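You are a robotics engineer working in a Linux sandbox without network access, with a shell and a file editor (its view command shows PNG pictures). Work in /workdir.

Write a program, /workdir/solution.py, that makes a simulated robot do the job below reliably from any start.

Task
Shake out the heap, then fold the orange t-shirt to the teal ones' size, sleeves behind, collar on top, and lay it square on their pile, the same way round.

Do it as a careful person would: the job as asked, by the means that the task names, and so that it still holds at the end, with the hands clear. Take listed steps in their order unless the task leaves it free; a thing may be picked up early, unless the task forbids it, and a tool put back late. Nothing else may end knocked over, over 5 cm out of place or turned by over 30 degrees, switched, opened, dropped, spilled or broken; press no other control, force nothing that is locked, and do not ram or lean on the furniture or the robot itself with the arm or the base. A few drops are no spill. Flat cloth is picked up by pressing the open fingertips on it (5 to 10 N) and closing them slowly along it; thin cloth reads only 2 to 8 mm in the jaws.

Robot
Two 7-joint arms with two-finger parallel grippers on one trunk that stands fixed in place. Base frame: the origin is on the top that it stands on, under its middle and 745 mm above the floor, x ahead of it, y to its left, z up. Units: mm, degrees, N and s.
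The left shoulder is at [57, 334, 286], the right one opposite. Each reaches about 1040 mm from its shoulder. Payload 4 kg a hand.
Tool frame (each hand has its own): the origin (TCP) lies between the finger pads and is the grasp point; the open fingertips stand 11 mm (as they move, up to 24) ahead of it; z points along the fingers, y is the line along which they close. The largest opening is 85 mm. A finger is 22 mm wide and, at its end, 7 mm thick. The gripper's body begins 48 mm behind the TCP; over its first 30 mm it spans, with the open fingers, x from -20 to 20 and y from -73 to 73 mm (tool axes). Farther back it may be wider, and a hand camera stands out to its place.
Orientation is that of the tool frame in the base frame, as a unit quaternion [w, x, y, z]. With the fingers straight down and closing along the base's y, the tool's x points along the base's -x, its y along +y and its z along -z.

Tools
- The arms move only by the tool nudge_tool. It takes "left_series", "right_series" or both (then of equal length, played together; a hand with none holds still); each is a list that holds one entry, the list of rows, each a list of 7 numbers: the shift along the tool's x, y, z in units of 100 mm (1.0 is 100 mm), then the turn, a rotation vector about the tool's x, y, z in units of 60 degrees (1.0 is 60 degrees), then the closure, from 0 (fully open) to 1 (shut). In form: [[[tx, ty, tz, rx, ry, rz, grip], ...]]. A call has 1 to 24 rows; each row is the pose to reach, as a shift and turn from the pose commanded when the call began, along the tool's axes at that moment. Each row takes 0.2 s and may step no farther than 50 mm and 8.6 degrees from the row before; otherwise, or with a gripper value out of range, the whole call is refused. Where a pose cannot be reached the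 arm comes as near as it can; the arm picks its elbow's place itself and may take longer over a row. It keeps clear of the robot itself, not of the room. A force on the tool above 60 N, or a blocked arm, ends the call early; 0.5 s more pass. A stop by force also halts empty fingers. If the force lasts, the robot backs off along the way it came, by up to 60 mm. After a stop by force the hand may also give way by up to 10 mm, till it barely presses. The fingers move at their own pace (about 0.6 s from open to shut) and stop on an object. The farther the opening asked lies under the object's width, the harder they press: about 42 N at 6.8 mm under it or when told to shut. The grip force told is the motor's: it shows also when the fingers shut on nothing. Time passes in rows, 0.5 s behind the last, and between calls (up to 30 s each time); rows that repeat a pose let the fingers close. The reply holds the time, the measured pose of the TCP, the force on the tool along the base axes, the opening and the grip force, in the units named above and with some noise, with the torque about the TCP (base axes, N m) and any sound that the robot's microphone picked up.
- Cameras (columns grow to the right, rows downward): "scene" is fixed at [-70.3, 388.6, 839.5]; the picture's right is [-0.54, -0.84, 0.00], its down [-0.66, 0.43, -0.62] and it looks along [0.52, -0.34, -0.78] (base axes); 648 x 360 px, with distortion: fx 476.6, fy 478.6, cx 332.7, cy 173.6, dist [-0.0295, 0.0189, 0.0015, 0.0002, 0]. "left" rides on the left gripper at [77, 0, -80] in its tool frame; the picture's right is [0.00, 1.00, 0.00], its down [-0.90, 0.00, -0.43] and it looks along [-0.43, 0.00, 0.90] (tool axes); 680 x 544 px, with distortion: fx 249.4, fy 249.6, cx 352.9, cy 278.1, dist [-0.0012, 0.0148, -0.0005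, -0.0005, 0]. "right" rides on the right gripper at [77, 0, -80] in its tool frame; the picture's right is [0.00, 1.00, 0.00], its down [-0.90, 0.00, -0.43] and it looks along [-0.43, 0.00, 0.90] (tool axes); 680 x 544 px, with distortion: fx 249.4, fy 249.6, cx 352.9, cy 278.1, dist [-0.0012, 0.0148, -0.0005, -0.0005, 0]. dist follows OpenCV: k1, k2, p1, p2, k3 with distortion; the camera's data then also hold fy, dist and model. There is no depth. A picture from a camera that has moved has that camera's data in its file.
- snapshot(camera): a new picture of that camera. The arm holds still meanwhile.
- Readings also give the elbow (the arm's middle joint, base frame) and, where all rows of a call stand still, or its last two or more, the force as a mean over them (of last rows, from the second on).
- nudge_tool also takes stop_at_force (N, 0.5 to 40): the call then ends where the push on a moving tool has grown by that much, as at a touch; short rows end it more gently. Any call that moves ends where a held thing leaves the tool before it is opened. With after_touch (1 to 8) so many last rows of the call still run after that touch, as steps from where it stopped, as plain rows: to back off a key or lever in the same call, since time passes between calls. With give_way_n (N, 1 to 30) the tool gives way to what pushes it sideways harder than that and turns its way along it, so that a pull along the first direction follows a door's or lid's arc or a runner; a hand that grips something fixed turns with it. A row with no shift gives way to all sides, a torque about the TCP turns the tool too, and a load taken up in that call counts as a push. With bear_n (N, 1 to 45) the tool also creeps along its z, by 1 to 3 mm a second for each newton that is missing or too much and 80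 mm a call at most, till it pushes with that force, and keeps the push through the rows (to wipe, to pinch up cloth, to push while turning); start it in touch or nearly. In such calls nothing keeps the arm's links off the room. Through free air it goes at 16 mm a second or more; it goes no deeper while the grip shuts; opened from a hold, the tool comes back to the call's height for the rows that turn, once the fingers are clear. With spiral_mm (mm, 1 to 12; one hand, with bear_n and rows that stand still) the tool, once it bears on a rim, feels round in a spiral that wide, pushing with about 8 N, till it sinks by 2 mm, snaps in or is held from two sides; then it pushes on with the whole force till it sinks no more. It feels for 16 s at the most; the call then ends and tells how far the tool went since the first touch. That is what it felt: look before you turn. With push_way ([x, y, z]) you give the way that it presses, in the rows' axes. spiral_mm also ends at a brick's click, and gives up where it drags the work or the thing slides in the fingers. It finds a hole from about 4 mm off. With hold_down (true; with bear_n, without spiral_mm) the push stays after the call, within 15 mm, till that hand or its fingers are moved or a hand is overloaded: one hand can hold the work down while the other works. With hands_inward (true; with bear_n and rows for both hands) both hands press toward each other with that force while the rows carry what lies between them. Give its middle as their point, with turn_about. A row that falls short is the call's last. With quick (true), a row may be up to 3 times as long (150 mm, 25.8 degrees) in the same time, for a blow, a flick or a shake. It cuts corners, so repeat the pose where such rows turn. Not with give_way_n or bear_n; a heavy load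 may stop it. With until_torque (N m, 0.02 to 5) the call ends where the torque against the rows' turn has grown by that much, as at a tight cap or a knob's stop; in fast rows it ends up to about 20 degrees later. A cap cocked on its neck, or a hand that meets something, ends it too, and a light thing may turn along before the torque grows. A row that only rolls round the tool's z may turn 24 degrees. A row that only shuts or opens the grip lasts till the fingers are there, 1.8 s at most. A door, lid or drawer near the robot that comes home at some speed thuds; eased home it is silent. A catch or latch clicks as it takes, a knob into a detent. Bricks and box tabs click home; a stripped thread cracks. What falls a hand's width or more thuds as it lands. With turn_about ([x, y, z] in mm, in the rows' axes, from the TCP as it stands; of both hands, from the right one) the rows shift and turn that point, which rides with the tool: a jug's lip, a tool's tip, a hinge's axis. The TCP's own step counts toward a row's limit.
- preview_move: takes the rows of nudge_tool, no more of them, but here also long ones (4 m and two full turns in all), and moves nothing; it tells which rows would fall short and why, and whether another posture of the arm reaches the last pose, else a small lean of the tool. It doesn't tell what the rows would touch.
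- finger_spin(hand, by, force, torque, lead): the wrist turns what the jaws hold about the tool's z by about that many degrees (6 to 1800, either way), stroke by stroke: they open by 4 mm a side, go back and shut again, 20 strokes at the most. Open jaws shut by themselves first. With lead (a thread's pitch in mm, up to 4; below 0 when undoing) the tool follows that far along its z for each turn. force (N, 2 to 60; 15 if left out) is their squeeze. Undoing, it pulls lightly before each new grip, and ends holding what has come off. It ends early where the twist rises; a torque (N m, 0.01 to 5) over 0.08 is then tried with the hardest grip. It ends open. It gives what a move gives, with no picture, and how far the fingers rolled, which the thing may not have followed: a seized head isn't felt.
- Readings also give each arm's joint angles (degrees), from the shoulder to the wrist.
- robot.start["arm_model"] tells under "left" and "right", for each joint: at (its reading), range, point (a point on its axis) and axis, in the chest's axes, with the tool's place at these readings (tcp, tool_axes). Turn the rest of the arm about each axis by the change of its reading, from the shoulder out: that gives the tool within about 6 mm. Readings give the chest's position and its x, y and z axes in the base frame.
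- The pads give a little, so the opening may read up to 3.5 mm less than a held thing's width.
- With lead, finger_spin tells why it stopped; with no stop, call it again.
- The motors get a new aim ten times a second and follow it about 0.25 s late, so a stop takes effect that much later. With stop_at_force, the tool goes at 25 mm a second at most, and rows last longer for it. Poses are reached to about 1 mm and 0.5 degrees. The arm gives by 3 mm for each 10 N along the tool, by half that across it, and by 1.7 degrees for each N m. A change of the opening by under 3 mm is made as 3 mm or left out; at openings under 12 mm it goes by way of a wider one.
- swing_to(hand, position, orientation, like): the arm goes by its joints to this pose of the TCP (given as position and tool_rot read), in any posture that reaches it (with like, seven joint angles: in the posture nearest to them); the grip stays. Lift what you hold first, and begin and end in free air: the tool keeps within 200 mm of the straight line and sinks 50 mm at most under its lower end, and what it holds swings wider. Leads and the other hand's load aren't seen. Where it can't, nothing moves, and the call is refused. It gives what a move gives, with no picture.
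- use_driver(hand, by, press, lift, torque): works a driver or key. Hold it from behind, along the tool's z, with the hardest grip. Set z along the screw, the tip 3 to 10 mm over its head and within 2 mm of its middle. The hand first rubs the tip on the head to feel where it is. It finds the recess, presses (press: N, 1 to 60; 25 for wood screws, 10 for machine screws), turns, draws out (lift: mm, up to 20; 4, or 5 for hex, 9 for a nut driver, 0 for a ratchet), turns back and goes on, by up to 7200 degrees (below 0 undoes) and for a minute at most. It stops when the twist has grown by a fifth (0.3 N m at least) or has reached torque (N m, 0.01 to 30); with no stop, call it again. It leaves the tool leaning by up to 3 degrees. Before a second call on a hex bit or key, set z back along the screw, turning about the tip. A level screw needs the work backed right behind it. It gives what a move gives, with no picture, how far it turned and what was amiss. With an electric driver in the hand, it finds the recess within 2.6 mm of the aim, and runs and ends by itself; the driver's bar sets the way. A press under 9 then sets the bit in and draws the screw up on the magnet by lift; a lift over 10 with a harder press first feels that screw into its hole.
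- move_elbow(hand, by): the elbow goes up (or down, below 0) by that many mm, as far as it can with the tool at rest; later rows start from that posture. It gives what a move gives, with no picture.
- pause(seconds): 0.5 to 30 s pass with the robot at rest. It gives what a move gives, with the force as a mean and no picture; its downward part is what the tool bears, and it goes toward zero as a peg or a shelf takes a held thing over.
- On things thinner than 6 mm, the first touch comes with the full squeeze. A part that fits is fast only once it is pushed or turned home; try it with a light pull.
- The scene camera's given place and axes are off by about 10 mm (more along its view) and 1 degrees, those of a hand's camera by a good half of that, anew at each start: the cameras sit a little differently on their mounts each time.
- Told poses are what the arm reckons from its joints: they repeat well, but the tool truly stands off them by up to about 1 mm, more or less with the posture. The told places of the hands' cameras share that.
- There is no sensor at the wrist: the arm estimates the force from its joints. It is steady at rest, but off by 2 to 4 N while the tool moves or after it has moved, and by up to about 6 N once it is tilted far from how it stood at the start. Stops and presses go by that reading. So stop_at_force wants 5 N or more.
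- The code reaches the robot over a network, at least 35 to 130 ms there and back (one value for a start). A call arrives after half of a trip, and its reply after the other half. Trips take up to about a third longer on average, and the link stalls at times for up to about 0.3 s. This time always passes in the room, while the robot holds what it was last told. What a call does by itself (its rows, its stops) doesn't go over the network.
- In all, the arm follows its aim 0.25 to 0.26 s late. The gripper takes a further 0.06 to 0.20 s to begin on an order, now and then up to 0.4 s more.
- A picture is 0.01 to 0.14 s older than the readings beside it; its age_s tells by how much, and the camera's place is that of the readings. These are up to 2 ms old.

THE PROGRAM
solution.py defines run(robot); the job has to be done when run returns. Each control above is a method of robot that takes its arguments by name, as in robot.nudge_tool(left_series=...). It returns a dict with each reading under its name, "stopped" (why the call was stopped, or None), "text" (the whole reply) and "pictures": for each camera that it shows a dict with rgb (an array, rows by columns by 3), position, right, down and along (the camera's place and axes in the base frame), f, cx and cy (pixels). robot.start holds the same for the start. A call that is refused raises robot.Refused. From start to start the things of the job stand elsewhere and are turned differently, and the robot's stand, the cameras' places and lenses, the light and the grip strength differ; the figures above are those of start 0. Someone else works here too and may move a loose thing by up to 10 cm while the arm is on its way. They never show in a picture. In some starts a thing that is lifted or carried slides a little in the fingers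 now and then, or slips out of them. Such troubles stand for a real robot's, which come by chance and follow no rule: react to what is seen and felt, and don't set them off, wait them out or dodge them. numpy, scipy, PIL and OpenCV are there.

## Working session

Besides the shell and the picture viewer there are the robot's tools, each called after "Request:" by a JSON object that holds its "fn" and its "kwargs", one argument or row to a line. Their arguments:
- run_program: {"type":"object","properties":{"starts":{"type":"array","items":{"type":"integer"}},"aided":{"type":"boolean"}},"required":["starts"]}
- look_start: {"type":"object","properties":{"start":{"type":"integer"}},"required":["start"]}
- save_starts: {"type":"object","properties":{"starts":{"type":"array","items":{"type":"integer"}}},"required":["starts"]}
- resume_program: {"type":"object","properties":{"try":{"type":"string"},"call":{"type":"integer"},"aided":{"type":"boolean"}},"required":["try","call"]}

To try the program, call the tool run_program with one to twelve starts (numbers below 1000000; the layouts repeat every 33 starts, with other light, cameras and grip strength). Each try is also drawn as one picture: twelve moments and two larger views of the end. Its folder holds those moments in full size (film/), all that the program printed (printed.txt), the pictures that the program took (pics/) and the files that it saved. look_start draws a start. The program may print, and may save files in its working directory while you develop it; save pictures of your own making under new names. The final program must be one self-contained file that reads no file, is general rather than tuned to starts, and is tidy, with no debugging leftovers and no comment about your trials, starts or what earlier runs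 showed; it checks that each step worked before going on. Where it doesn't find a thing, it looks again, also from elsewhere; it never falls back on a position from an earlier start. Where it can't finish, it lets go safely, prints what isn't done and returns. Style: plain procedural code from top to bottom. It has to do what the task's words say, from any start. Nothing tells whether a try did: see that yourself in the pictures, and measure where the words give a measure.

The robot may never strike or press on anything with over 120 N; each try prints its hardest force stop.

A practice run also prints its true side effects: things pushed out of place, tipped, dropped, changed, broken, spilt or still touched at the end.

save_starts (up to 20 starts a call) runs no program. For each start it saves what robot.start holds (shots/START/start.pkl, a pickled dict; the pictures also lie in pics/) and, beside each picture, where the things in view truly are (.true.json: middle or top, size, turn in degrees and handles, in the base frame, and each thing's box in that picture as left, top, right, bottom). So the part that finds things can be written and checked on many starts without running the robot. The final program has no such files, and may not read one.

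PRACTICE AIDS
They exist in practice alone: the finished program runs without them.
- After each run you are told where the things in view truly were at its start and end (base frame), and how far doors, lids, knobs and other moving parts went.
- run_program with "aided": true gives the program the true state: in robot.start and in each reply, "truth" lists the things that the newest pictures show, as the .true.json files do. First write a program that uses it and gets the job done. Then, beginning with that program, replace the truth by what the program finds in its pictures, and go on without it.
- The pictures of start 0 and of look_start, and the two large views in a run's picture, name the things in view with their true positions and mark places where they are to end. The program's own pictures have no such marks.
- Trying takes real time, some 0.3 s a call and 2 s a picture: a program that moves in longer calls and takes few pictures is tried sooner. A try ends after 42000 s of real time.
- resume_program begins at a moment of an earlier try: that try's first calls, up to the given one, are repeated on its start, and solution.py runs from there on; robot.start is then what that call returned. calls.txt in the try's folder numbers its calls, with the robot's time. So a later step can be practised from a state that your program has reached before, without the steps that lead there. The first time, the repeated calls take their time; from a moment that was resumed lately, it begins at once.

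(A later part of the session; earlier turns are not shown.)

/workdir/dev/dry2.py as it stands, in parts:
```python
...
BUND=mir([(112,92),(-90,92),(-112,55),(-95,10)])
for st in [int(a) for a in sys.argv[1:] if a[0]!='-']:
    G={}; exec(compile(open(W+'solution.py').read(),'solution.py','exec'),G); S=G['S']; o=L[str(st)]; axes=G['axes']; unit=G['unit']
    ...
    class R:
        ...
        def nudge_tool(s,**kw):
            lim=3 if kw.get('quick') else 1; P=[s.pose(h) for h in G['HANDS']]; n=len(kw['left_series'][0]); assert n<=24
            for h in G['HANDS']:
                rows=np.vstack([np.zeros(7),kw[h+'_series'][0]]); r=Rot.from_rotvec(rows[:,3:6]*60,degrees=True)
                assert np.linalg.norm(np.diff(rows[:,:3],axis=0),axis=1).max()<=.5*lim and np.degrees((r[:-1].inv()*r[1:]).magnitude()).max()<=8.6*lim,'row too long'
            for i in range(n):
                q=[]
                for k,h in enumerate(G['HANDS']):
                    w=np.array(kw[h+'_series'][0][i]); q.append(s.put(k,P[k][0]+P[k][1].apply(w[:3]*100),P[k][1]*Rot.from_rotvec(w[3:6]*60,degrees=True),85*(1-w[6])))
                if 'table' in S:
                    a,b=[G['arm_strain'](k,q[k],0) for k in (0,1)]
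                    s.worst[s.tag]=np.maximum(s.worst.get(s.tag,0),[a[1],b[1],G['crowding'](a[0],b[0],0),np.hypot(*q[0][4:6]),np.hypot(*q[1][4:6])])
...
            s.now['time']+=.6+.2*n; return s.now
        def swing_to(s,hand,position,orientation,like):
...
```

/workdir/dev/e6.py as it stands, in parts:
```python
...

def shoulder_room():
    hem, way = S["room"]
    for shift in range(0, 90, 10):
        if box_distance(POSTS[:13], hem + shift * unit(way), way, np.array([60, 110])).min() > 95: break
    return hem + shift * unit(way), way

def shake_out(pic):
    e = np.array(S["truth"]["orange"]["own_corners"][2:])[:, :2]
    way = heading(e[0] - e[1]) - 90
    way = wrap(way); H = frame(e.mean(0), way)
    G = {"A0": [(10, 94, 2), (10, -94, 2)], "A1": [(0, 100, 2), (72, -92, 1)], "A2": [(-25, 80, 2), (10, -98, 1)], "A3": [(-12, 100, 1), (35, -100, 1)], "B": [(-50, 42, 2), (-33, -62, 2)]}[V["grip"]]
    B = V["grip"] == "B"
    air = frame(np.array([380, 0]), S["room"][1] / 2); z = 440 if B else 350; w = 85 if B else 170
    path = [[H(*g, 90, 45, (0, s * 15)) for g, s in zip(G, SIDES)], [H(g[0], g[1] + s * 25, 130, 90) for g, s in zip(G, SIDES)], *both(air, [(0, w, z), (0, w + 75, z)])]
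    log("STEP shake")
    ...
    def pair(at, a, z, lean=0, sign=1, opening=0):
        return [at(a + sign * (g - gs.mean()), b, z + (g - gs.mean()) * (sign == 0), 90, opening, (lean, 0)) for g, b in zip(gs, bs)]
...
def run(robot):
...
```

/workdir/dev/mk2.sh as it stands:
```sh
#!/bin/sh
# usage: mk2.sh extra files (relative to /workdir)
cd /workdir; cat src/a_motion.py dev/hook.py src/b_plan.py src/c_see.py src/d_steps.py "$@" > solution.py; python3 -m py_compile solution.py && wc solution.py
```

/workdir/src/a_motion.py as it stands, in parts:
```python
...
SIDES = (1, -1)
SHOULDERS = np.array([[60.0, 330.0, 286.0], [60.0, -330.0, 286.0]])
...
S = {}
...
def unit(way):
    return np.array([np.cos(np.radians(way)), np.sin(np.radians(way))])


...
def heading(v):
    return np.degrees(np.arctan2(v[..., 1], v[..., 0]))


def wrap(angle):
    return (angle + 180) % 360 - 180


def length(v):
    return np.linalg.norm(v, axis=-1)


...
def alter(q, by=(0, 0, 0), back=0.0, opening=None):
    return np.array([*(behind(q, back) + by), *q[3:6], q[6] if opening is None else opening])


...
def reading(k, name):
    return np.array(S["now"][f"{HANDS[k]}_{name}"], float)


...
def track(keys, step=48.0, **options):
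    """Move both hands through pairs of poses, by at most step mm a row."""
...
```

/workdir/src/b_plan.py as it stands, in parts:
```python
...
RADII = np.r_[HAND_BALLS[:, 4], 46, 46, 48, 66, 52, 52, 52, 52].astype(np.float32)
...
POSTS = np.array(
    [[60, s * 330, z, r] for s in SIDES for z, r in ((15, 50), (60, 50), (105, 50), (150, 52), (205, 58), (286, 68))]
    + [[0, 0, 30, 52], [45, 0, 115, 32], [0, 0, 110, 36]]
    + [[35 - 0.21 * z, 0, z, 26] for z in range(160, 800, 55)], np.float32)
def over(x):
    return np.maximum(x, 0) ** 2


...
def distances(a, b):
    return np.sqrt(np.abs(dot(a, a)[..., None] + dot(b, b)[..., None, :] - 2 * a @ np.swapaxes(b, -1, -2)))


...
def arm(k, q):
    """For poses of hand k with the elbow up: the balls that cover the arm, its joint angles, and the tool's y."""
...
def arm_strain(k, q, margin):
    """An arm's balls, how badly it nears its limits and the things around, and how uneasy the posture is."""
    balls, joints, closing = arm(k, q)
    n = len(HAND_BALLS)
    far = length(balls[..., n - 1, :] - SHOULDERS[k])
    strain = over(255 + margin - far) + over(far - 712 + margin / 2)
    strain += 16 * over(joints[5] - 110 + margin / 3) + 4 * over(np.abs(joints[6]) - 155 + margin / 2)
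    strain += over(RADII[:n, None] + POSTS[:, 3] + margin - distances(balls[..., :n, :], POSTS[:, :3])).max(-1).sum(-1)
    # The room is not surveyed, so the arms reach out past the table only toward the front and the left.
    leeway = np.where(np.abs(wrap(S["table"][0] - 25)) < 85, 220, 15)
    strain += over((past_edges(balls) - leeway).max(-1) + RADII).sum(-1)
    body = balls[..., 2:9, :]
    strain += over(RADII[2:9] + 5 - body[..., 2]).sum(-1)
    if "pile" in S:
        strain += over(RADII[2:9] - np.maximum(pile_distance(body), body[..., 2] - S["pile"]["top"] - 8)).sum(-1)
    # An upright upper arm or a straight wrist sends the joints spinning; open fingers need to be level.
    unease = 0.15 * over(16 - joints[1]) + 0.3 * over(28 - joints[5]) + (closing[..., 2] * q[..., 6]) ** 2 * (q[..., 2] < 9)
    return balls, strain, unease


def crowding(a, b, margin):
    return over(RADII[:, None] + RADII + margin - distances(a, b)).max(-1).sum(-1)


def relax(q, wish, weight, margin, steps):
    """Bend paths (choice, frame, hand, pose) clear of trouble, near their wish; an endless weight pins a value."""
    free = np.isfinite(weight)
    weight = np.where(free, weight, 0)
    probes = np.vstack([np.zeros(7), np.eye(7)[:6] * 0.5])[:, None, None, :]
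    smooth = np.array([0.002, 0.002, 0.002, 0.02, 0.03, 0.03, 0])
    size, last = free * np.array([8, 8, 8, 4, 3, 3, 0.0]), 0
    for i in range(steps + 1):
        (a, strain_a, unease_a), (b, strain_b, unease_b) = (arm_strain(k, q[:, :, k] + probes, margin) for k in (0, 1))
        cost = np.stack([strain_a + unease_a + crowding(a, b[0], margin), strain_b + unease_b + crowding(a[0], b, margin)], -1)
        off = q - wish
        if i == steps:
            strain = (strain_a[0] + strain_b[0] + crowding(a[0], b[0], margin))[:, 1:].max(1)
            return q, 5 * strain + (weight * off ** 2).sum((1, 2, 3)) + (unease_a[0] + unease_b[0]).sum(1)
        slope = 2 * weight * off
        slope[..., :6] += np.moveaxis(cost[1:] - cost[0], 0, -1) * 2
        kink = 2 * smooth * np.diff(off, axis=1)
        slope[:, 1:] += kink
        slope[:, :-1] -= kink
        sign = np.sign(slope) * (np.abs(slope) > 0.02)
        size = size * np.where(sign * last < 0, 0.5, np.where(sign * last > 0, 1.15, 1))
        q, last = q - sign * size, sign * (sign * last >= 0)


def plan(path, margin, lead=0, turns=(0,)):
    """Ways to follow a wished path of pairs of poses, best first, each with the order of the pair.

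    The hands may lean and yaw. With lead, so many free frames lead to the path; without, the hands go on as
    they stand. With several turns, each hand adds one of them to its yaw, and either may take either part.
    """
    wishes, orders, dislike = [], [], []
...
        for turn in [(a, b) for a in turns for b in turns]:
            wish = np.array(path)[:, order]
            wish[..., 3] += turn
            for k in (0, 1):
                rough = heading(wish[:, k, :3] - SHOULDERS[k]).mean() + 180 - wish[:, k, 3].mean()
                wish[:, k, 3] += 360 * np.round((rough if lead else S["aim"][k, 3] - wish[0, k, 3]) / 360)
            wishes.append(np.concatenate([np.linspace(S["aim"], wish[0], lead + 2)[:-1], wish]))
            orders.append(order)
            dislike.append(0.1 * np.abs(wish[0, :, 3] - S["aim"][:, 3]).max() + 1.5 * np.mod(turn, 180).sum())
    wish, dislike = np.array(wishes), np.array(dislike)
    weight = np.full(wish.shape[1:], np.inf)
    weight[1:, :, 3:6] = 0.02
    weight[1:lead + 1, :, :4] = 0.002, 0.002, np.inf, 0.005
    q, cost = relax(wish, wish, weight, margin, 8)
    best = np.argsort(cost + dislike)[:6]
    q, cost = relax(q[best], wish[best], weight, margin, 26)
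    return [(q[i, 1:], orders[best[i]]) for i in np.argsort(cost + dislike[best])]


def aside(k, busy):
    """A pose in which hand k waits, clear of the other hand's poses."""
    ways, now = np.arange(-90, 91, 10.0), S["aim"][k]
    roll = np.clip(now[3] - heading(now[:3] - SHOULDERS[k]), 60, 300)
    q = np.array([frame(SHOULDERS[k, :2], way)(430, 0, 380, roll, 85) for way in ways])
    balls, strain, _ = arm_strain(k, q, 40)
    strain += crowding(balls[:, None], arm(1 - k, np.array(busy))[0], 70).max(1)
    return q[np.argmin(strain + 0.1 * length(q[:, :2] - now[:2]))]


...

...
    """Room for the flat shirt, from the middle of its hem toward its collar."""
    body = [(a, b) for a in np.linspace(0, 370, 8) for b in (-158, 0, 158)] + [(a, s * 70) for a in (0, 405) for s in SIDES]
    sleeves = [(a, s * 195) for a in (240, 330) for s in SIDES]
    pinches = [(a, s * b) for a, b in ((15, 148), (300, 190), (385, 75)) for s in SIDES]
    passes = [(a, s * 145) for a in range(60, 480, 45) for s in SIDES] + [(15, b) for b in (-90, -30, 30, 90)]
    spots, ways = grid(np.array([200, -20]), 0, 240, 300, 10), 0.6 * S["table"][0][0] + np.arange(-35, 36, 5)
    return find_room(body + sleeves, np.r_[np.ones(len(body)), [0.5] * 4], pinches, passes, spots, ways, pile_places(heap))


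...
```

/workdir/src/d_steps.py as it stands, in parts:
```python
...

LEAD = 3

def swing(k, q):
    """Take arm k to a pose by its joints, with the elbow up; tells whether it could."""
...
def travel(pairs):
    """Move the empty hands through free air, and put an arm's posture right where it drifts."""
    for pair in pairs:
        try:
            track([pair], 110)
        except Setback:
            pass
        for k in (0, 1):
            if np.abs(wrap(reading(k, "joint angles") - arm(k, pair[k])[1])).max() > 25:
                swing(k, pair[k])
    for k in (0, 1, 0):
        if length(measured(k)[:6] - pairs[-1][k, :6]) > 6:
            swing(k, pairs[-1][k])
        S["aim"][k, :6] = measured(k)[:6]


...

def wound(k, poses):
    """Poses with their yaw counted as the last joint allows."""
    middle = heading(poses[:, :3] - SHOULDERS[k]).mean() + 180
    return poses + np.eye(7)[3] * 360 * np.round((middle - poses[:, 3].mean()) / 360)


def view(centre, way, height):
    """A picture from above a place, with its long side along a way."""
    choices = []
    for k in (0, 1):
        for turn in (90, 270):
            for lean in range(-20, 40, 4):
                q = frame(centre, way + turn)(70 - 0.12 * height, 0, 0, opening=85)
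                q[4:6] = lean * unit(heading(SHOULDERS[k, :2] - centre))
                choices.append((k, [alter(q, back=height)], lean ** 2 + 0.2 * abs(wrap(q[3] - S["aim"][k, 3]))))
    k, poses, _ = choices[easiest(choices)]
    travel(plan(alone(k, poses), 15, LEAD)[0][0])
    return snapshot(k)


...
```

```bash
cd /workdir && python3 - <<'EOF'
s=open('dev/dry2.py').read()
s=s.replace("""            s.now['time']+=.6""","""            if '-t' in sys.argv: print(s.tag,n,np.round(q).astype(int).tolist(),np.round(s.worst.get(s.tag,0)).tolist())
            s.now['time']+=.6""").replace("if a!='-v'","if a[0]!='-'")
open('dev/dry2.py','w').write(s)
EOF
OMP_NUM_THREADS=1 python3 dev/dry2.py -t 1 | grep -E '^(shake|hem)' | tr -d ' '
```

```text
shake2[[331,-28,273,206,0,3,75],[460,-226,310,234,2,-3,75]][0.0,0.0,0.0,3.0,4.0]
shake2[[323,-10,216,232,-1,7,65],[435,-197,241,251,3,-7,65]][0.0,0.0,0.0,7.0,8.0]
shake2[[315,9,159,258,-1,11,55],[408,-167,171,268,4,-11,55]][0.0,0.0,0.0,11.0,12.0]
shake2[[307,27,102,285,-1,14,45],[383,-138,101,284,5,-16,45]][0.0,0.0,0.0,14.0,17.0]
shake9[[307,26,2,288,-9,22,3],[383,-139,1,285,5,-17,3]][0.0,0.0,0.0,24.0,18.0]
shake10[[387,170,350,268,8,-2,3],[373,-170,350,268,10,3,3]][0.0,0.0,0.0,24.0,18.0]
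shake8[[391,245,350,268,11,-3,3],[369,-245,350,268,14,4,3]][0.0,0.0,0.0,24.0,18.0]
shake17[[390,233,325,88,9,-4,3],[370,-233,325,407,-33,33,3]][0.0,0.0,0.0,24.0,54.0]
shake3[[311,151,300,85,10,-7,3],[270,-313,300,413,-25,43,3]][0.0,0.0,0.0,24.0,54.0]
shake10[[611,81,55,85,0,0,3],[578,-297,55,426,-28,19,3]][0.0,0.0,0.0,24.0,54.0]
shake2[[611,81,58,85,0,0,35],[578,-297,58,426,-28,19,35]][0.0,0.0,0.0,24.0,54.0]
shake4[[622,95,165,85,0,0,35],[586,-313,165,412,-35,18,35]][0.0,0.0,0.0,24.0,54.0]
shake5[[583,117,219,86,0,0,48],[558,-253,221,330,-26,14,48]][0.0,0.0,0.0,24.0,54.0]
shake5[[543,139,272,86,0,0,60],[529,-193,278,249,-17,9,60]][0.0,0.0,0.0,24.0,54.0]
shake5[[504,161,326,87,0,0,72],[500,-134,334,167,-9,5,72]][0.0,0.0,0.0,24.0,54.0]
shake5[[464,183,380,88,0,0,85],[472,-74,390,85,0,0,85]][0.0,0.0,0.0,24.0,54.0]
hem3[[442,150,310,87,0,0,75],[440,-113,317,130,0,1,75]][0.0,0.0,0.0,0.0,1.0]
hem3[[416,118,240,87,0,0,65],[411,-149,245,175,1,2,65]][0.0,0.0,0.0,0.0,2.0]
hem3[[392,85,169,86,0,0,55],[378,-188,172,219,1,3,55]][0.0,0.0,0.0,0.0,3.0]
hem3[[369,52,99,85,0,0,45],[343,-228,99,264,1,5,45]][0.0,0.0,0.0,0.0,6.0]
hem9[[369,53,-1,85,0,-1,3],[343,-229,-1,263,2,11,3]][0.0,0.0,0.0,1.0,12.0]
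hem14[[650,18,440,85,-21,11,3],[626,-262,440,265,-10,2,3]][0.0,0.0,0.0,24.0,12.0]
hem21[[186,56,15,88,-23,-4,3],[162,-219,15,265,-45,23,3]][0.0,1246.0,0.0,24.0,50.0]
hem2[[186,56,18,88,-23,-4,30],[162,-219,18,265,-45,23,30]][0.0,1246.0,0.0,24.0,50.0]
hem4[[161,63,125,88,-24,-2,30],[137,-221,125,265,-41,21,30]][0.0,1246.0,0.0,24.0,50.0]
hem1[[147,35,189,78,-22,1,44],[200,-196,191,265,-43,16,44]][0.0,1246.0,0.0,24.0,50.0]
hem2[[110,-24,252,74,-16,-5,58],[266,-145,258,265,-20,25,58]][0.0,1246.0,4110.0,24.0,50.0]
hem1[[85,-64,316,70,-8,-4,71],[321,-126,324,265,-5,19,71]][0.0,1246.0,4110.0,24.0,50.0]
hem1[[60,-100,380,66,-1,-2,85],[364,-121,390,265,5,9,85]][0.0,1246.0,4110.0,24.0,50.0]
```

```bash
cd /workdir && python3 - <<'EOF'
s=open('src/b_plan.py').read()
s=s.replace('over(RADII[:n, None] + POSTS[:, 3] + margin - distances(balls[..., :n, :], POSTS[:, :3]))','over(RADII[:-4, None] + POSTS[:, 3] + margin - distances(balls[..., :-4, :], POSTS[:, :3]))')
s=s.replace('''                rough = heading(wish[:, k, :3] - SHOULDERS[k]).mean() + 180 - wish[:, k, 3].mean()
                wish[:, k, 3] += 360 * np.round((rough if lead else S["aim"][k, 3] - wish[0, k, 3]) / 360)
''','''                if lead:
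                    wish[:, k] = wound(k, wish[:, k])
                else:
                    wish[:, k, 3] += 180 * np.round((S["aim"][k, 3] - wish[0, k, 3]) / 180)
''')
s=s.replace('q, cost = relax(wish, wish, weight, margin, 8)','''upright = wish.copy()
    upright[:, lead + 1:, :, 4:6] = 0
    q, cost = relax(upright, wish, weight, margin, 12)''')
s=s.replace('ways, now = np.arange(-90, 91, 10.0), S["aim"][k]','ways, now = SIDES[k] * np.arange(-20, 101, 10.0), S["aim"][k]')
d=open('src/d_steps.py').read()
i=d.index('def wound'); j=d.index('def view')
s=s.replace('def plan(path',d[i:j]+'def plan(path'); d=d[:i]+d[j:]
open('src/b_plan.py','w').write(s); open('src/d_steps.py','w').write(d)
EOF
dev/mk2.sh dev/lay2.py dev/e6.py; export OMP_NUM_THREADS=1; (python3 dev/dry2.py 1 6 8 13 14 16 > /tmp/a.txt &  python3 dev/dry2.py 19 21 10 0 2 11 > /tmp/b.txt; wait); cat /tmp/a.txt /tmp/b.txt
```

```text
  965  7429 53171 solution.py
1 cpu 14 t 108 start[0,0,0,7,4] shake[0,0,0,12,23] hem[0,0,0,24,24] side[0,0,0,35,47] drape[0,0,0,26,30] tray[0,0,0,25,23]
6 cpu 14 t 123 start[0,0,0,13,6] shake[0,0,0,16,26] hem[0,0,721,28,16] side[0,0,14907,12,10] half[0,0,1576,23,11] carry3[0,0,49,32,20] tray[0,0,0,25,14]
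8 cpu 19 t 132 start[0,0,0,8,6] shake[0,0,0,14,21] hem[0,0,0,33,28] side[0,0,0,25,40] half[0,0,0,34,29] carry[0,0,0,0,19] tray[0,0,0,0,1]
13 cpu 14 t 129 start[0,0,0,12,6] shake[0,0,72,22,22] hem[0,0,0,26,15] side[0,0,6,35,37] half[0,0,0,12,13] carry3[0,0,0,31,24] tray[0,0,0,27,21]
14 cpu 15 t 108 start[0,0,0,8,6] shake[0,0,0,14,22] hem[0,0,0,28,27] side[0,0,0,34,38] drape[0,0,0,30,32] tray[0,0,0,28,27]
16 cpu 14 t 122 start[0,0,0,20,6] shake[0,0,0,17,23] hem[0,0,34,21,23] side[0,0,415,9,13] half[0,0,6923,29,24] carry[0,0,0,14,20] tray[0,0,0,14,4]
19 cpu 13 t 109 start[0,0,0,14,6] shake[0,0,0,16,23] hem[0,0,78,23,23] side[0,0,0,33,40] drape[0,0,0,28,28] tray[0,0,0,28,20]
21 cpu 15 t 115 start[0,0,0,5,6] shake[0,612,0,14,23] hem[0,0,0,35,23] side[0,0,0,31,35] drape[0,0,0,20,36] tray[0,0,0,15,20]
10 cpu 15 t 126 start[0,0,0,8,7] shake[0,0,0,22,27] hem[0,0,0,20,23] side[0,0,0,42,36] half[0,0,62,24,11] carry3[0,0,0,39,32] tray[0,0,0,28,29]
0 cpu 15 t 154 start[18,0,0,18,8] shake[0,0,0,17,25] hem[0,0,0,29,20] side[0,0,0,35,29] half[0,0,0,23,17] carry[0,0,0,20,4] tray[17,0,0,18,7]
2 cpu 16 t 156 start[18,0,0,18,8] shake[0,0,0,16,35] hem[0,0,16,29,19] side[0,0,0,28,31] half[0,437,0,19,64] carry3[0,0,2,29,29] tray[0,18,0,22,19]
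11 cpu 16 t 110 start[0,0,0,4,6] shake[0,1,0,14,35] hem[0,0,0,51,17] side[0,0,0,30,31] drape[0,0,0,27,32] tray[0,0,0,19,24]
```

```bash
cd /workdir && export OMP_NUM_THREADS=1; cat > /tmp/f.awk <<'EOF'
{n=split($0,a,"\\]\\]\\["); split(a[2],v,","); s=v[1]+v[2]+v[3]; if (s>last+200) {print pp; print p; print $0; print ""} last=s; pp=p; p=$0}
EOF
for i in 6 16 21 2; do echo == $i; python3 dev/dry2.py -t $i | tr -d ' ' | sed 's/\.0//g' | awk -f /tmp/f.awk; done
```

```text
== 6
hem5[[169,138,125,237,-10,-14,30],[71,-131,125,247,-14,8,30]][0,0,0,28,16]
hem2[[219,77,191,240,-2,-14,44],[183,-152,189,227,-11,8,44]][0,0,0,28,16]
hem2[[248,19,257,244,-3,-10,58],[304,-177,252,208,6,10,58]][0,0,721,28,16]

hem2[[317,-93,390,250,0,-1,85],[483,-255,380,170,7,3,85]][0,0,721,28,16]
side2[[355,-47,317,227,-1,0,74],[413,-161,310,165,5,1,74]][0,0,0,1,6]
side2[[416,-1,244,204,2,2,63],[331,-68,240,162,1,-3,63]][0,0,479,3,6]

side2[[406,-119,177,137,2,0,40],[232,-56,189,144,-3,3,40]][0,0,479,3,6]
side2[[393,-108,228,114,5,1,55],[290,-104,253,128,-8,5,55]][0,0,479,5,10]
side2[[329,-97,279,90,-7,1,70],[406,-187,316,112,5,3,70]][0,0,14907,7,10]

half2[[432,69,215,67,4,-1,65],[509,-170,240,195,0,-4,65]][0,0,0,10,4]
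half2[[438,-59,157,67,-2,1,55],[524,-142,170,224,2,-11,55]][0,0,0,10,11]
half2[[471,-204,100,64,-10,-11,45],[523,-65,100,250,0,-5,45]][0,0,1576,14,11]

== 16
side2[[357,-13,317,55,0,-1,74],[410,-166,310,184,6,1,74]][0,0,0,1,6]
side2[[385,31,244,30,-1,0,63],[332,-83,240,179,6,-5,63]][0,0,0,1,8]
side2[[411,66,172,7,-2,-1,51],[245,12,169,174,-2,-2,51]][0,0,415,2,8]

half2[[475,313,310,132,3,-1,75],[352,168,272,266,-5,-3,75]][0,0,0,3,6]
half2[[487,150,240,109,1,-3,65],[391,96,215,262,-11,-3,65]][0,0,0,3,12]
half2[[492,-16,170,90,-4,-7,55],[430,33,157,261,-24,-1,55]][0,0,1498,8,24]

half2[[487,150,240,109,1,-3,65],[391,96,215,262,-11,-3,65]][0,0,0,3,12]
half2[[492,-16,170,90,-4,-7,55],[430,33,157,261,-24,-1,55]][0,0,1498,8,24]
half2[[491,-181,100,69,-16,-17,45],[517,-34,100,260,-9,0,45]][0,0,6923,23,24]

== 21
shake8[[380,160,440,88,-2,-8,3],[380,-160,440,88,1,3,3]][0,0,0,14,23]
shake8[[380,148,415,90,3,-4,3],[380,-148,415,90,4,2,3]][0,0,0,14,23]
shake6[[180,-32,415,90,1,-5,3],[180,-328,415,90,12,20,3]][0,612,0,14,23]

== 2
half14[[141,98,24,231,-6,-11,3],[76,-35,24,72,28,-16,3]][0,0,0,12,32]
half2[[141,98,27,231,-6,-11,30],[76,-35,27,72,28,-16,30]][0,0,0,12,32]
half9[[114,112,134,225,-13,-13,30],[49,-22,134,65,26,-21,30]][0,437,0,19,64]
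```

```bash
cd /workdir && python3 - <<'EOF'
s=open('src/b_plan.py').read()
s=s.replace('''            dislike.append(0.1 * np.abs(wish[0, :, 3] - S["aim"][:, 3]).max() + 1.5 * np.mod(turn, 180).sum())
''','''            dislike.append(0.1 * np.abs(wish[0, :, 3] - S["aim"][:, 3]).max() + 0.05 * over(wish[0, 1, 1] - wish[0, 0, 1]))
''')
s=s.replace('''    weight[1:, :, 3:6] = 0.02
''','''    weight[1:, :, 3:6] = 0.02
    weight[1:][(wish[:, 1:, :, [2, 6]] > (90, 18)).all((0, -1)), :2] = 0.03
''')
s=s.replace('''        if i == steps:
            strain = (strain_a[0] + strain_b[0] + crowding(a[0], b[0], margin))[:, 1:].max(1)
            return q, 5 * strain + (weight * off ** 2).sum((1, 2, 3)) + (unease_a[0] + unease_b[0]).sum(1)
''','').replace('for i in range(steps + 1):\n        (a,','for _ in range(steps):\n        (a,')
s=s.replace('''        q, last = q - sign * size, sign * (sign * last >= 0)
''','''        q, last = q - sign * size, sign * (sign * last >= 0)
    between = np.concatenate(np.linspace(q[:, :-1], q[:, 1:], 4)[1:], 1)
    (a, strain_a, unease_a), (b, strain_b, unease_b) = (arm_strain(k, between[:, :, k], margin - 6) for k in (0, 1))
    strain = (strain_a + strain_b + crowding(a, b, margin - 6)).max(1)
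    return q, 5 * strain + (weight * (q - wish) ** 2).sum((1, 2, 3)) + (unease_a + unease_b).sum(1) / 3
''')
s=s.replace('def flat_room(heap=None):','def flat_room(heap=None, run=(60, 480)):').replace('for a in range(60, 480, 45) for s in SIDES] + [(15, b) for b in (-90, -30, 30, 90)]','for a in range(*run, 45) for s in SIDES] + [(min(15, run[0]), b) for b in (-90, -30, 30, 90)]')
open('src/b_plan.py','w').write(s)
d=open('src/d_steps.py').read()
d=d.replace('LEAD = 3','LEAD = 5').replace('''    for pair in pairs:
        try:
            track([pair], 110)
        except Setback:
            pass
        for k in (0, 1):
            if np.abs(wrap(reading(k, "joint angles") - arm(k, pair[k])[1])).max() > 25:
                swing(k, pair[k])
''','''    for part in np.array_split(np.array(pairs), (len(pairs) + 1) // 2):
        try:
            track(part, 110)
        except Setback:
            pass
        for k, q in enumerate(part[-1]):
            if np.abs(wrap(reading(k, "joint angles") - arm(k, q)[1])).max() > 25:
                swing(k, q)
''')
open('src/d_steps.py','w').write(d)
e=open('dev/e6.py').read()
i=e.index('def shoulder_room'); j=e.index('def shake_out')
e=e[:i]+'def shoulder_room():\n    return flat_room(None, (-60, 380))[:2]\n\n'+e[j:]
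open('dev/e6.py','w').write(e)
EOF
dev/mk2.sh dev/lay2.py dev/e6.py; export OMP_NUM_THREADS=1; (python3 dev/dry2.py 1 6 8 13 14 16 > /tmp/a.txt &  python3 dev/dry2.py 19 21 10 0 2 11 > /tmp/b.txt; wait); cat /tmp/a.txt /tmp/b.txt | sed 's/\[0,0,0,/[/g'
```

```text
  964  7453 53311 solution.py
1 cpu 20 t 101 start[8,6] shake[12,23] hem[24,24] side[31,41] drape[27,30] tray[28,25]
6 cpu 22 t 111 start[13,7] shake[16,26] hem[0,0,1481,28,28] side[14,8] half[14,22] carry3[31,33] tray[26,27]
8 cpu 23 t 126 start[9,7] shake[15,21] hem[33,29] side[25,39] half[33,30] carry[1,19] tray[0,1]
13 cpu 19 t 124 start[12,7] shake[21,22] hem[30,27] side[0,0,836,35,32] half[13,14] carry3[31,23] tray[26,18]
14 cpu 16 t 101 start[9,7] shake[18,22] hem[26,26] side[35,35] drape[26,31] tray[25,25]
16 cpu 19 t 115 start[20,7] shake[17,23] hem[0,0,635,21,20] side[15,7] half[10,20] carry[14,21] tray[15,4]
19 cpu 17 t 103 start[13,7] shake[16,23] hem[21,25] side[34,40] drape[27,28] tray[29,18]
21 cpu 23 t 107 start[7,7] shake[0,248,0,14,23] hem[36,26] side[28,35] drape[20,36] tray[17,22]
10 cpu 19 t 117 start[9,8] shake[22,27] hem[20,23] side[41,36] half[21,22] carry3[39,32] tray[28,29]
0 cpu 19 t 142 start[18,0,0,18,8] shake[17,25] hem[29,20] side[0,0,1418,37,35] half[24,16] carry[20,4] tray[17,0,0,18,7]
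2 cpu 19 t 145 start[24,0,0,18,8] shake[16,35] hem[0,0,1342,24,20] side[26,31] half[0,58,2,16,65] carry3[30,27] tray[0,18,0,25,23]
11 cpu 16 t 104 start[6,7] shake[0,1,0,14,35] hem[0,0,850,37,54] side[31,35] drape[28,30] tray[20,25]
```

```bash
cd /workdir; export OMP_NUM_THREADS=1; f(){ for i in "$@"; do echo == $i; python3 dev/dry2.py -t $i | tr -d ' ' | sed 's/\.0//g' | awk -f /tmp/f.awk; done; }; (f 6 13 21 > /tmp/a.txt & f 0 11 > /tmp/b.txt; wait); cat /tmp/a.txt /tmp/b.txt; grep -n "def relax" -A62 src/b_plan.py
```

```text
== 6
hem2[[190,125,18,70,-24,-11,30],[96,-135,18,247,-12,11,30]][0,0,0,28,16]
hem5[[169,137,125,70,-26,-11,30],[70,-140,125,246,-18,8,30]][0,0,0,28,19]
hem4[[224,65,213,70,-22,-16,48],[238,-153,210,220,-2,13,48]][0,0,1481,28,28]

== 13
side4[[438,-19,126,0,0,-35,25],[169,-3,126,180,6,-14,25]][0,0,0,35,15]
side3[[420,-11,194,26,4,-21,45],[271,-88,211,155,4,-13,45]][0,0,26,35,15]
side3[[386,-11,262,58,1,-9,65],[394,-176,295,137,10,-6,65]][0,0,836,35,17]

== 21
shake8[[380,148,415,90,3,-4,3],[380,-148,415,90,4,2,3]][0,0,0,14,23]
shake5[[247,26,415,80,1,-8,3],[195,-265,415,89,-11,14,3]][0,18,0,14,23]
shake19[[677,-53,16,80,-8,-4,3],[627,-338,16,81,22,-3,3]][0,248,0,14,23]

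== 0
side2[[197,240,19,122,-18,-32,25],[319,-1,19,302,-16,3,25]][0,0,0,37,16]
side4[[164,219,126,122,-24,-25,25],[285,-22,126,302,-23,-5,25]][0,0,0,37,24]
side4[[284,190,211,130,-9,-24,45],[258,-4,194,271,-26,1,45]][0,0,933,37,26]

side5[[159,208,131,-53,-5,-21,25],[320,-3,131,302,29,19,25]][0,0,933,37,35]
side4[[266,189,214,-20,-3,-26,45],[296,1,197,263,21,9,45]][0,0,933,37,35]
side4[[371,188,297,10,2,-16,65],[265,18,264,239,3,-1,65]][0,0,1418,37,35]

== 11
hem2[[223,72,18,48,-27,-2,30],[37,-131,18,406,-20,7,30]][0,0,0,37,54]
hem4[[208,91,125,47,-27,-1,30],[16,-118,125,407,-21,6,30]][0,0,0,37,54]
hem3[[222,9,213,44,-23,-7,48],[214,-150,210,377,4,8,48]][0,0,850,37,54]

85:def relax(q, wish, weight, margin, steps):
86-    """Bend paths (choice, frame, hand, pose) clear of trouble, near their wish; an endless weight pins a value."""
87-    free = np.isfinite(weight)
88-    weight = np.where(free, weight, 0)
89-    probes = np.vstack([np.zeros(7), np.eye(7)[:6] * 0.5])[:, None, None, :]
90-    smooth = np.array([0.002, 0.002, 0.002, 0.02, 0.03, 0.03, 0])
91-    size, last = free * np.array([8, 8, 8, 4, 3, 3, 0.0]), 0
92-    for _ in range(steps):
93-        (a, strain_a, unease_a), (b, strain_b, unease_b) = (arm_strain(k, q[:, :, k] + probes, margin) for k in (0, 1))
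94-        cost = np.stack([strain_a + unease_a + crowding(a, b[0], margin), strain_b + unease_b + crowding(a[0], b, margin)], -1)
95-        off = q - wish
96-        slope = 2 * weight * off
97-        slope[..., :6] += np.moveaxis(cost[1:] - cost[0], 0, -1) * 2
98-        kink = 2 * smooth * np.diff(off, axis=1)
99-        slope[:, 1:] += kink
100-        slope[:, :-1] -= kink
101-        sign = np.sign(slope) * (np.abs(slope) > 0.02)
102-        size = size * np.where(sign * last < 0, 0.5, np.where(sign * last > 0, 1.15, 1))
103-        q, last = q - sign * size, sign * (sign * last >= 0)
104-    between = np.concatenate(np.linspace(q[:, :-1], q[:, 1:], 4)[1:], 1)
105-    (a, strain_a, unease_a), (b, strain_b, unease_b) = (arm_strain(k, between[:, :, k], margin - 6) for k in (0, 1))
106-    strain = (strain_a + strain_b + crowding(a, b, margin - 6)).max(1)
107-    return q, 5 * strain + (weight * (q - wish) ** 2).sum((1, 2, 3)) + (unease_a + unease_b).sum(1) / 3
108-
109-
110-def wound(k, poses):
111-    """Poses with their yaw counted as the last joint allows."""
112-    middle = heading(poses[:, :3] - SHOULDERS[k]).mean() + 180
113-    return poses + np.eye(7)[3] * 360 * np.round((middle - poses[:, 3].mean()) / 360)
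114-
115-
116-def plan(path, margin, lead=0, turns=(0,)):
117-    """Ways to follow a wished path of pairs of poses, best first, each with the order of the pair.
118-
119-    The hands may lean and yaw. With lead, so many free frames lead to the path; without, the hands go on as
120-    they stand. With several turns, each hand adds one of them to its yaw, and either may take either part.
121-    """
122-    wishes, orders, dislike = [], [], []
123-    for order in ([0, 1], [1, 0])[:len(turns)]:
124-        for turn in [(a, b) for a in turns for b in turns]:
125-            wish = np.array(path)[:, order]
126-            wish[..., 3] += turn
127-            for k in (0, 1):
128-                if lead:
129-                    wish[:, k] = wound(k, wish[:, k])
130-                else:
131-                    wish[:, k, 3] += 180 * np.round((S["aim"][k, 3] - wish[0, k, 3]) / 180)
132-            wishes.append(np.concatenate([np.linspace(S["aim"], wish[0], lead + 2)[:-1], wish]))
133-            orders.append(order)
134-            dislike.append(0.1 * np.abs(wish[0, :, 3] - S["aim"][:, 3]).max() + 0.05 * over(wish[0, 1, 1] - wish[0, 0, 1]))
135-    wish, dislike = np.array(wishes), np.array(dislike)
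136-    weight = np.full(wish.shape[1:], np.inf)
137-    weight[1:, :, 3:6] = 0.02
138-    weight[1:][(wish[:, 1:, :, [2, 6]] > (90, 18)).all((0, -1)), :2] = 0.03
139-    weight[1:lead + 1, :, :4] = 0.002, 0.002, np.inf, 0.005
140-    upright = wish.copy()
141-    upright[:, lead + 1:, :, 4:6] = 0
142-    q, cost = relax(upright, wish, weight, margin, 12)
143-    best = np.argsort(cost + dislike)[:6]
144-    q, cost = relax(q[best], wish[best], weight, margin, 26)
145-    return [(q[i, 1:], orders[best[i]]) for i in np.argsort(cost + dislike[best])]
146-
147-
```

```bash
cd /workdir && python3 - <<'EOF'
s=open('src/b_plan.py').read()
s=s.replace('''            wishes.append(np.concatenate([np.linspace(S["aim"], wish[0], lead + 2)[:-1], wish]))
''','''            before = np.linspace(S["aim"], wish[0], lead + 2)[:-1]
            for pair in before[1:]:
                apart = pair[0, :2] - pair[1, :2]
                pair[:, :2] += np.outer(SIDES, unit(heading(apart + (0, 30))) * max(0, 290 - length(apart)) / 2)
            wishes.append(np.concatenate([before, wish]))
''')
open('src/b_plan.py','w').write(s)
d=open('src/d_steps.py').read()
d=d.replace('''                choices.append((k, [alter(q, back=height)], lean ** 2 + 0.2 * abs(wrap(q[3] - S["aim"][k, 3]))))
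''','''                poses = wound(k, alter(q, back=height)[None])
                choices.append((k, poses, lean ** 2 + 0.2 * np.abs(poses[0] - S["aim"][k])[[0, 1, 3]].sum()))
''')
open('src/d_steps.py','w').write(d)
EOF
dev/mk2.sh dev/lay2.py dev/e6.py; export OMP_NUM_THREADS=1; (python3 dev/dry2.py 1 6 8 13 14 16 > /tmp/a.txt &  python3 dev/dry2.py 19 21 10 0 2 11 > /tmp/b.txt; wait); cat /tmp/a.txt /tmp/b.txt | sed -E 's/ [a-z3]+\[0,0,0,[0-9]+,[0-9]+\]//g'
```

```text
  969  7487 53597 solution.py
1 cpu 18 t 102
6 cpu 18 t 113 hem[0,0,1129,31,26]
8 cpu 19 t 126
13 cpu 18 t 124 half[0,0,319,17,26]
14 cpu 15 t 101
16 cpu 16 t 113 hem[0,0,67,21,21]
19 cpu 17 t 104
21 cpu 17 t 107 shake[0,248,0,14,23]
10 cpu 21 t 120
0 cpu 23 t 141 start[18,0,0,18,8] tray[17,0,0,18,7]
2 cpu 16 t 145 start[18,0,0,18,8] hem[0,0,33,24,20] half[0,151,0,21,65] tray[0,18,0,22,24]
11 cpu 14 t 102 shake[0,1,0,14,35] hem[0,25,7572,40,32]
```

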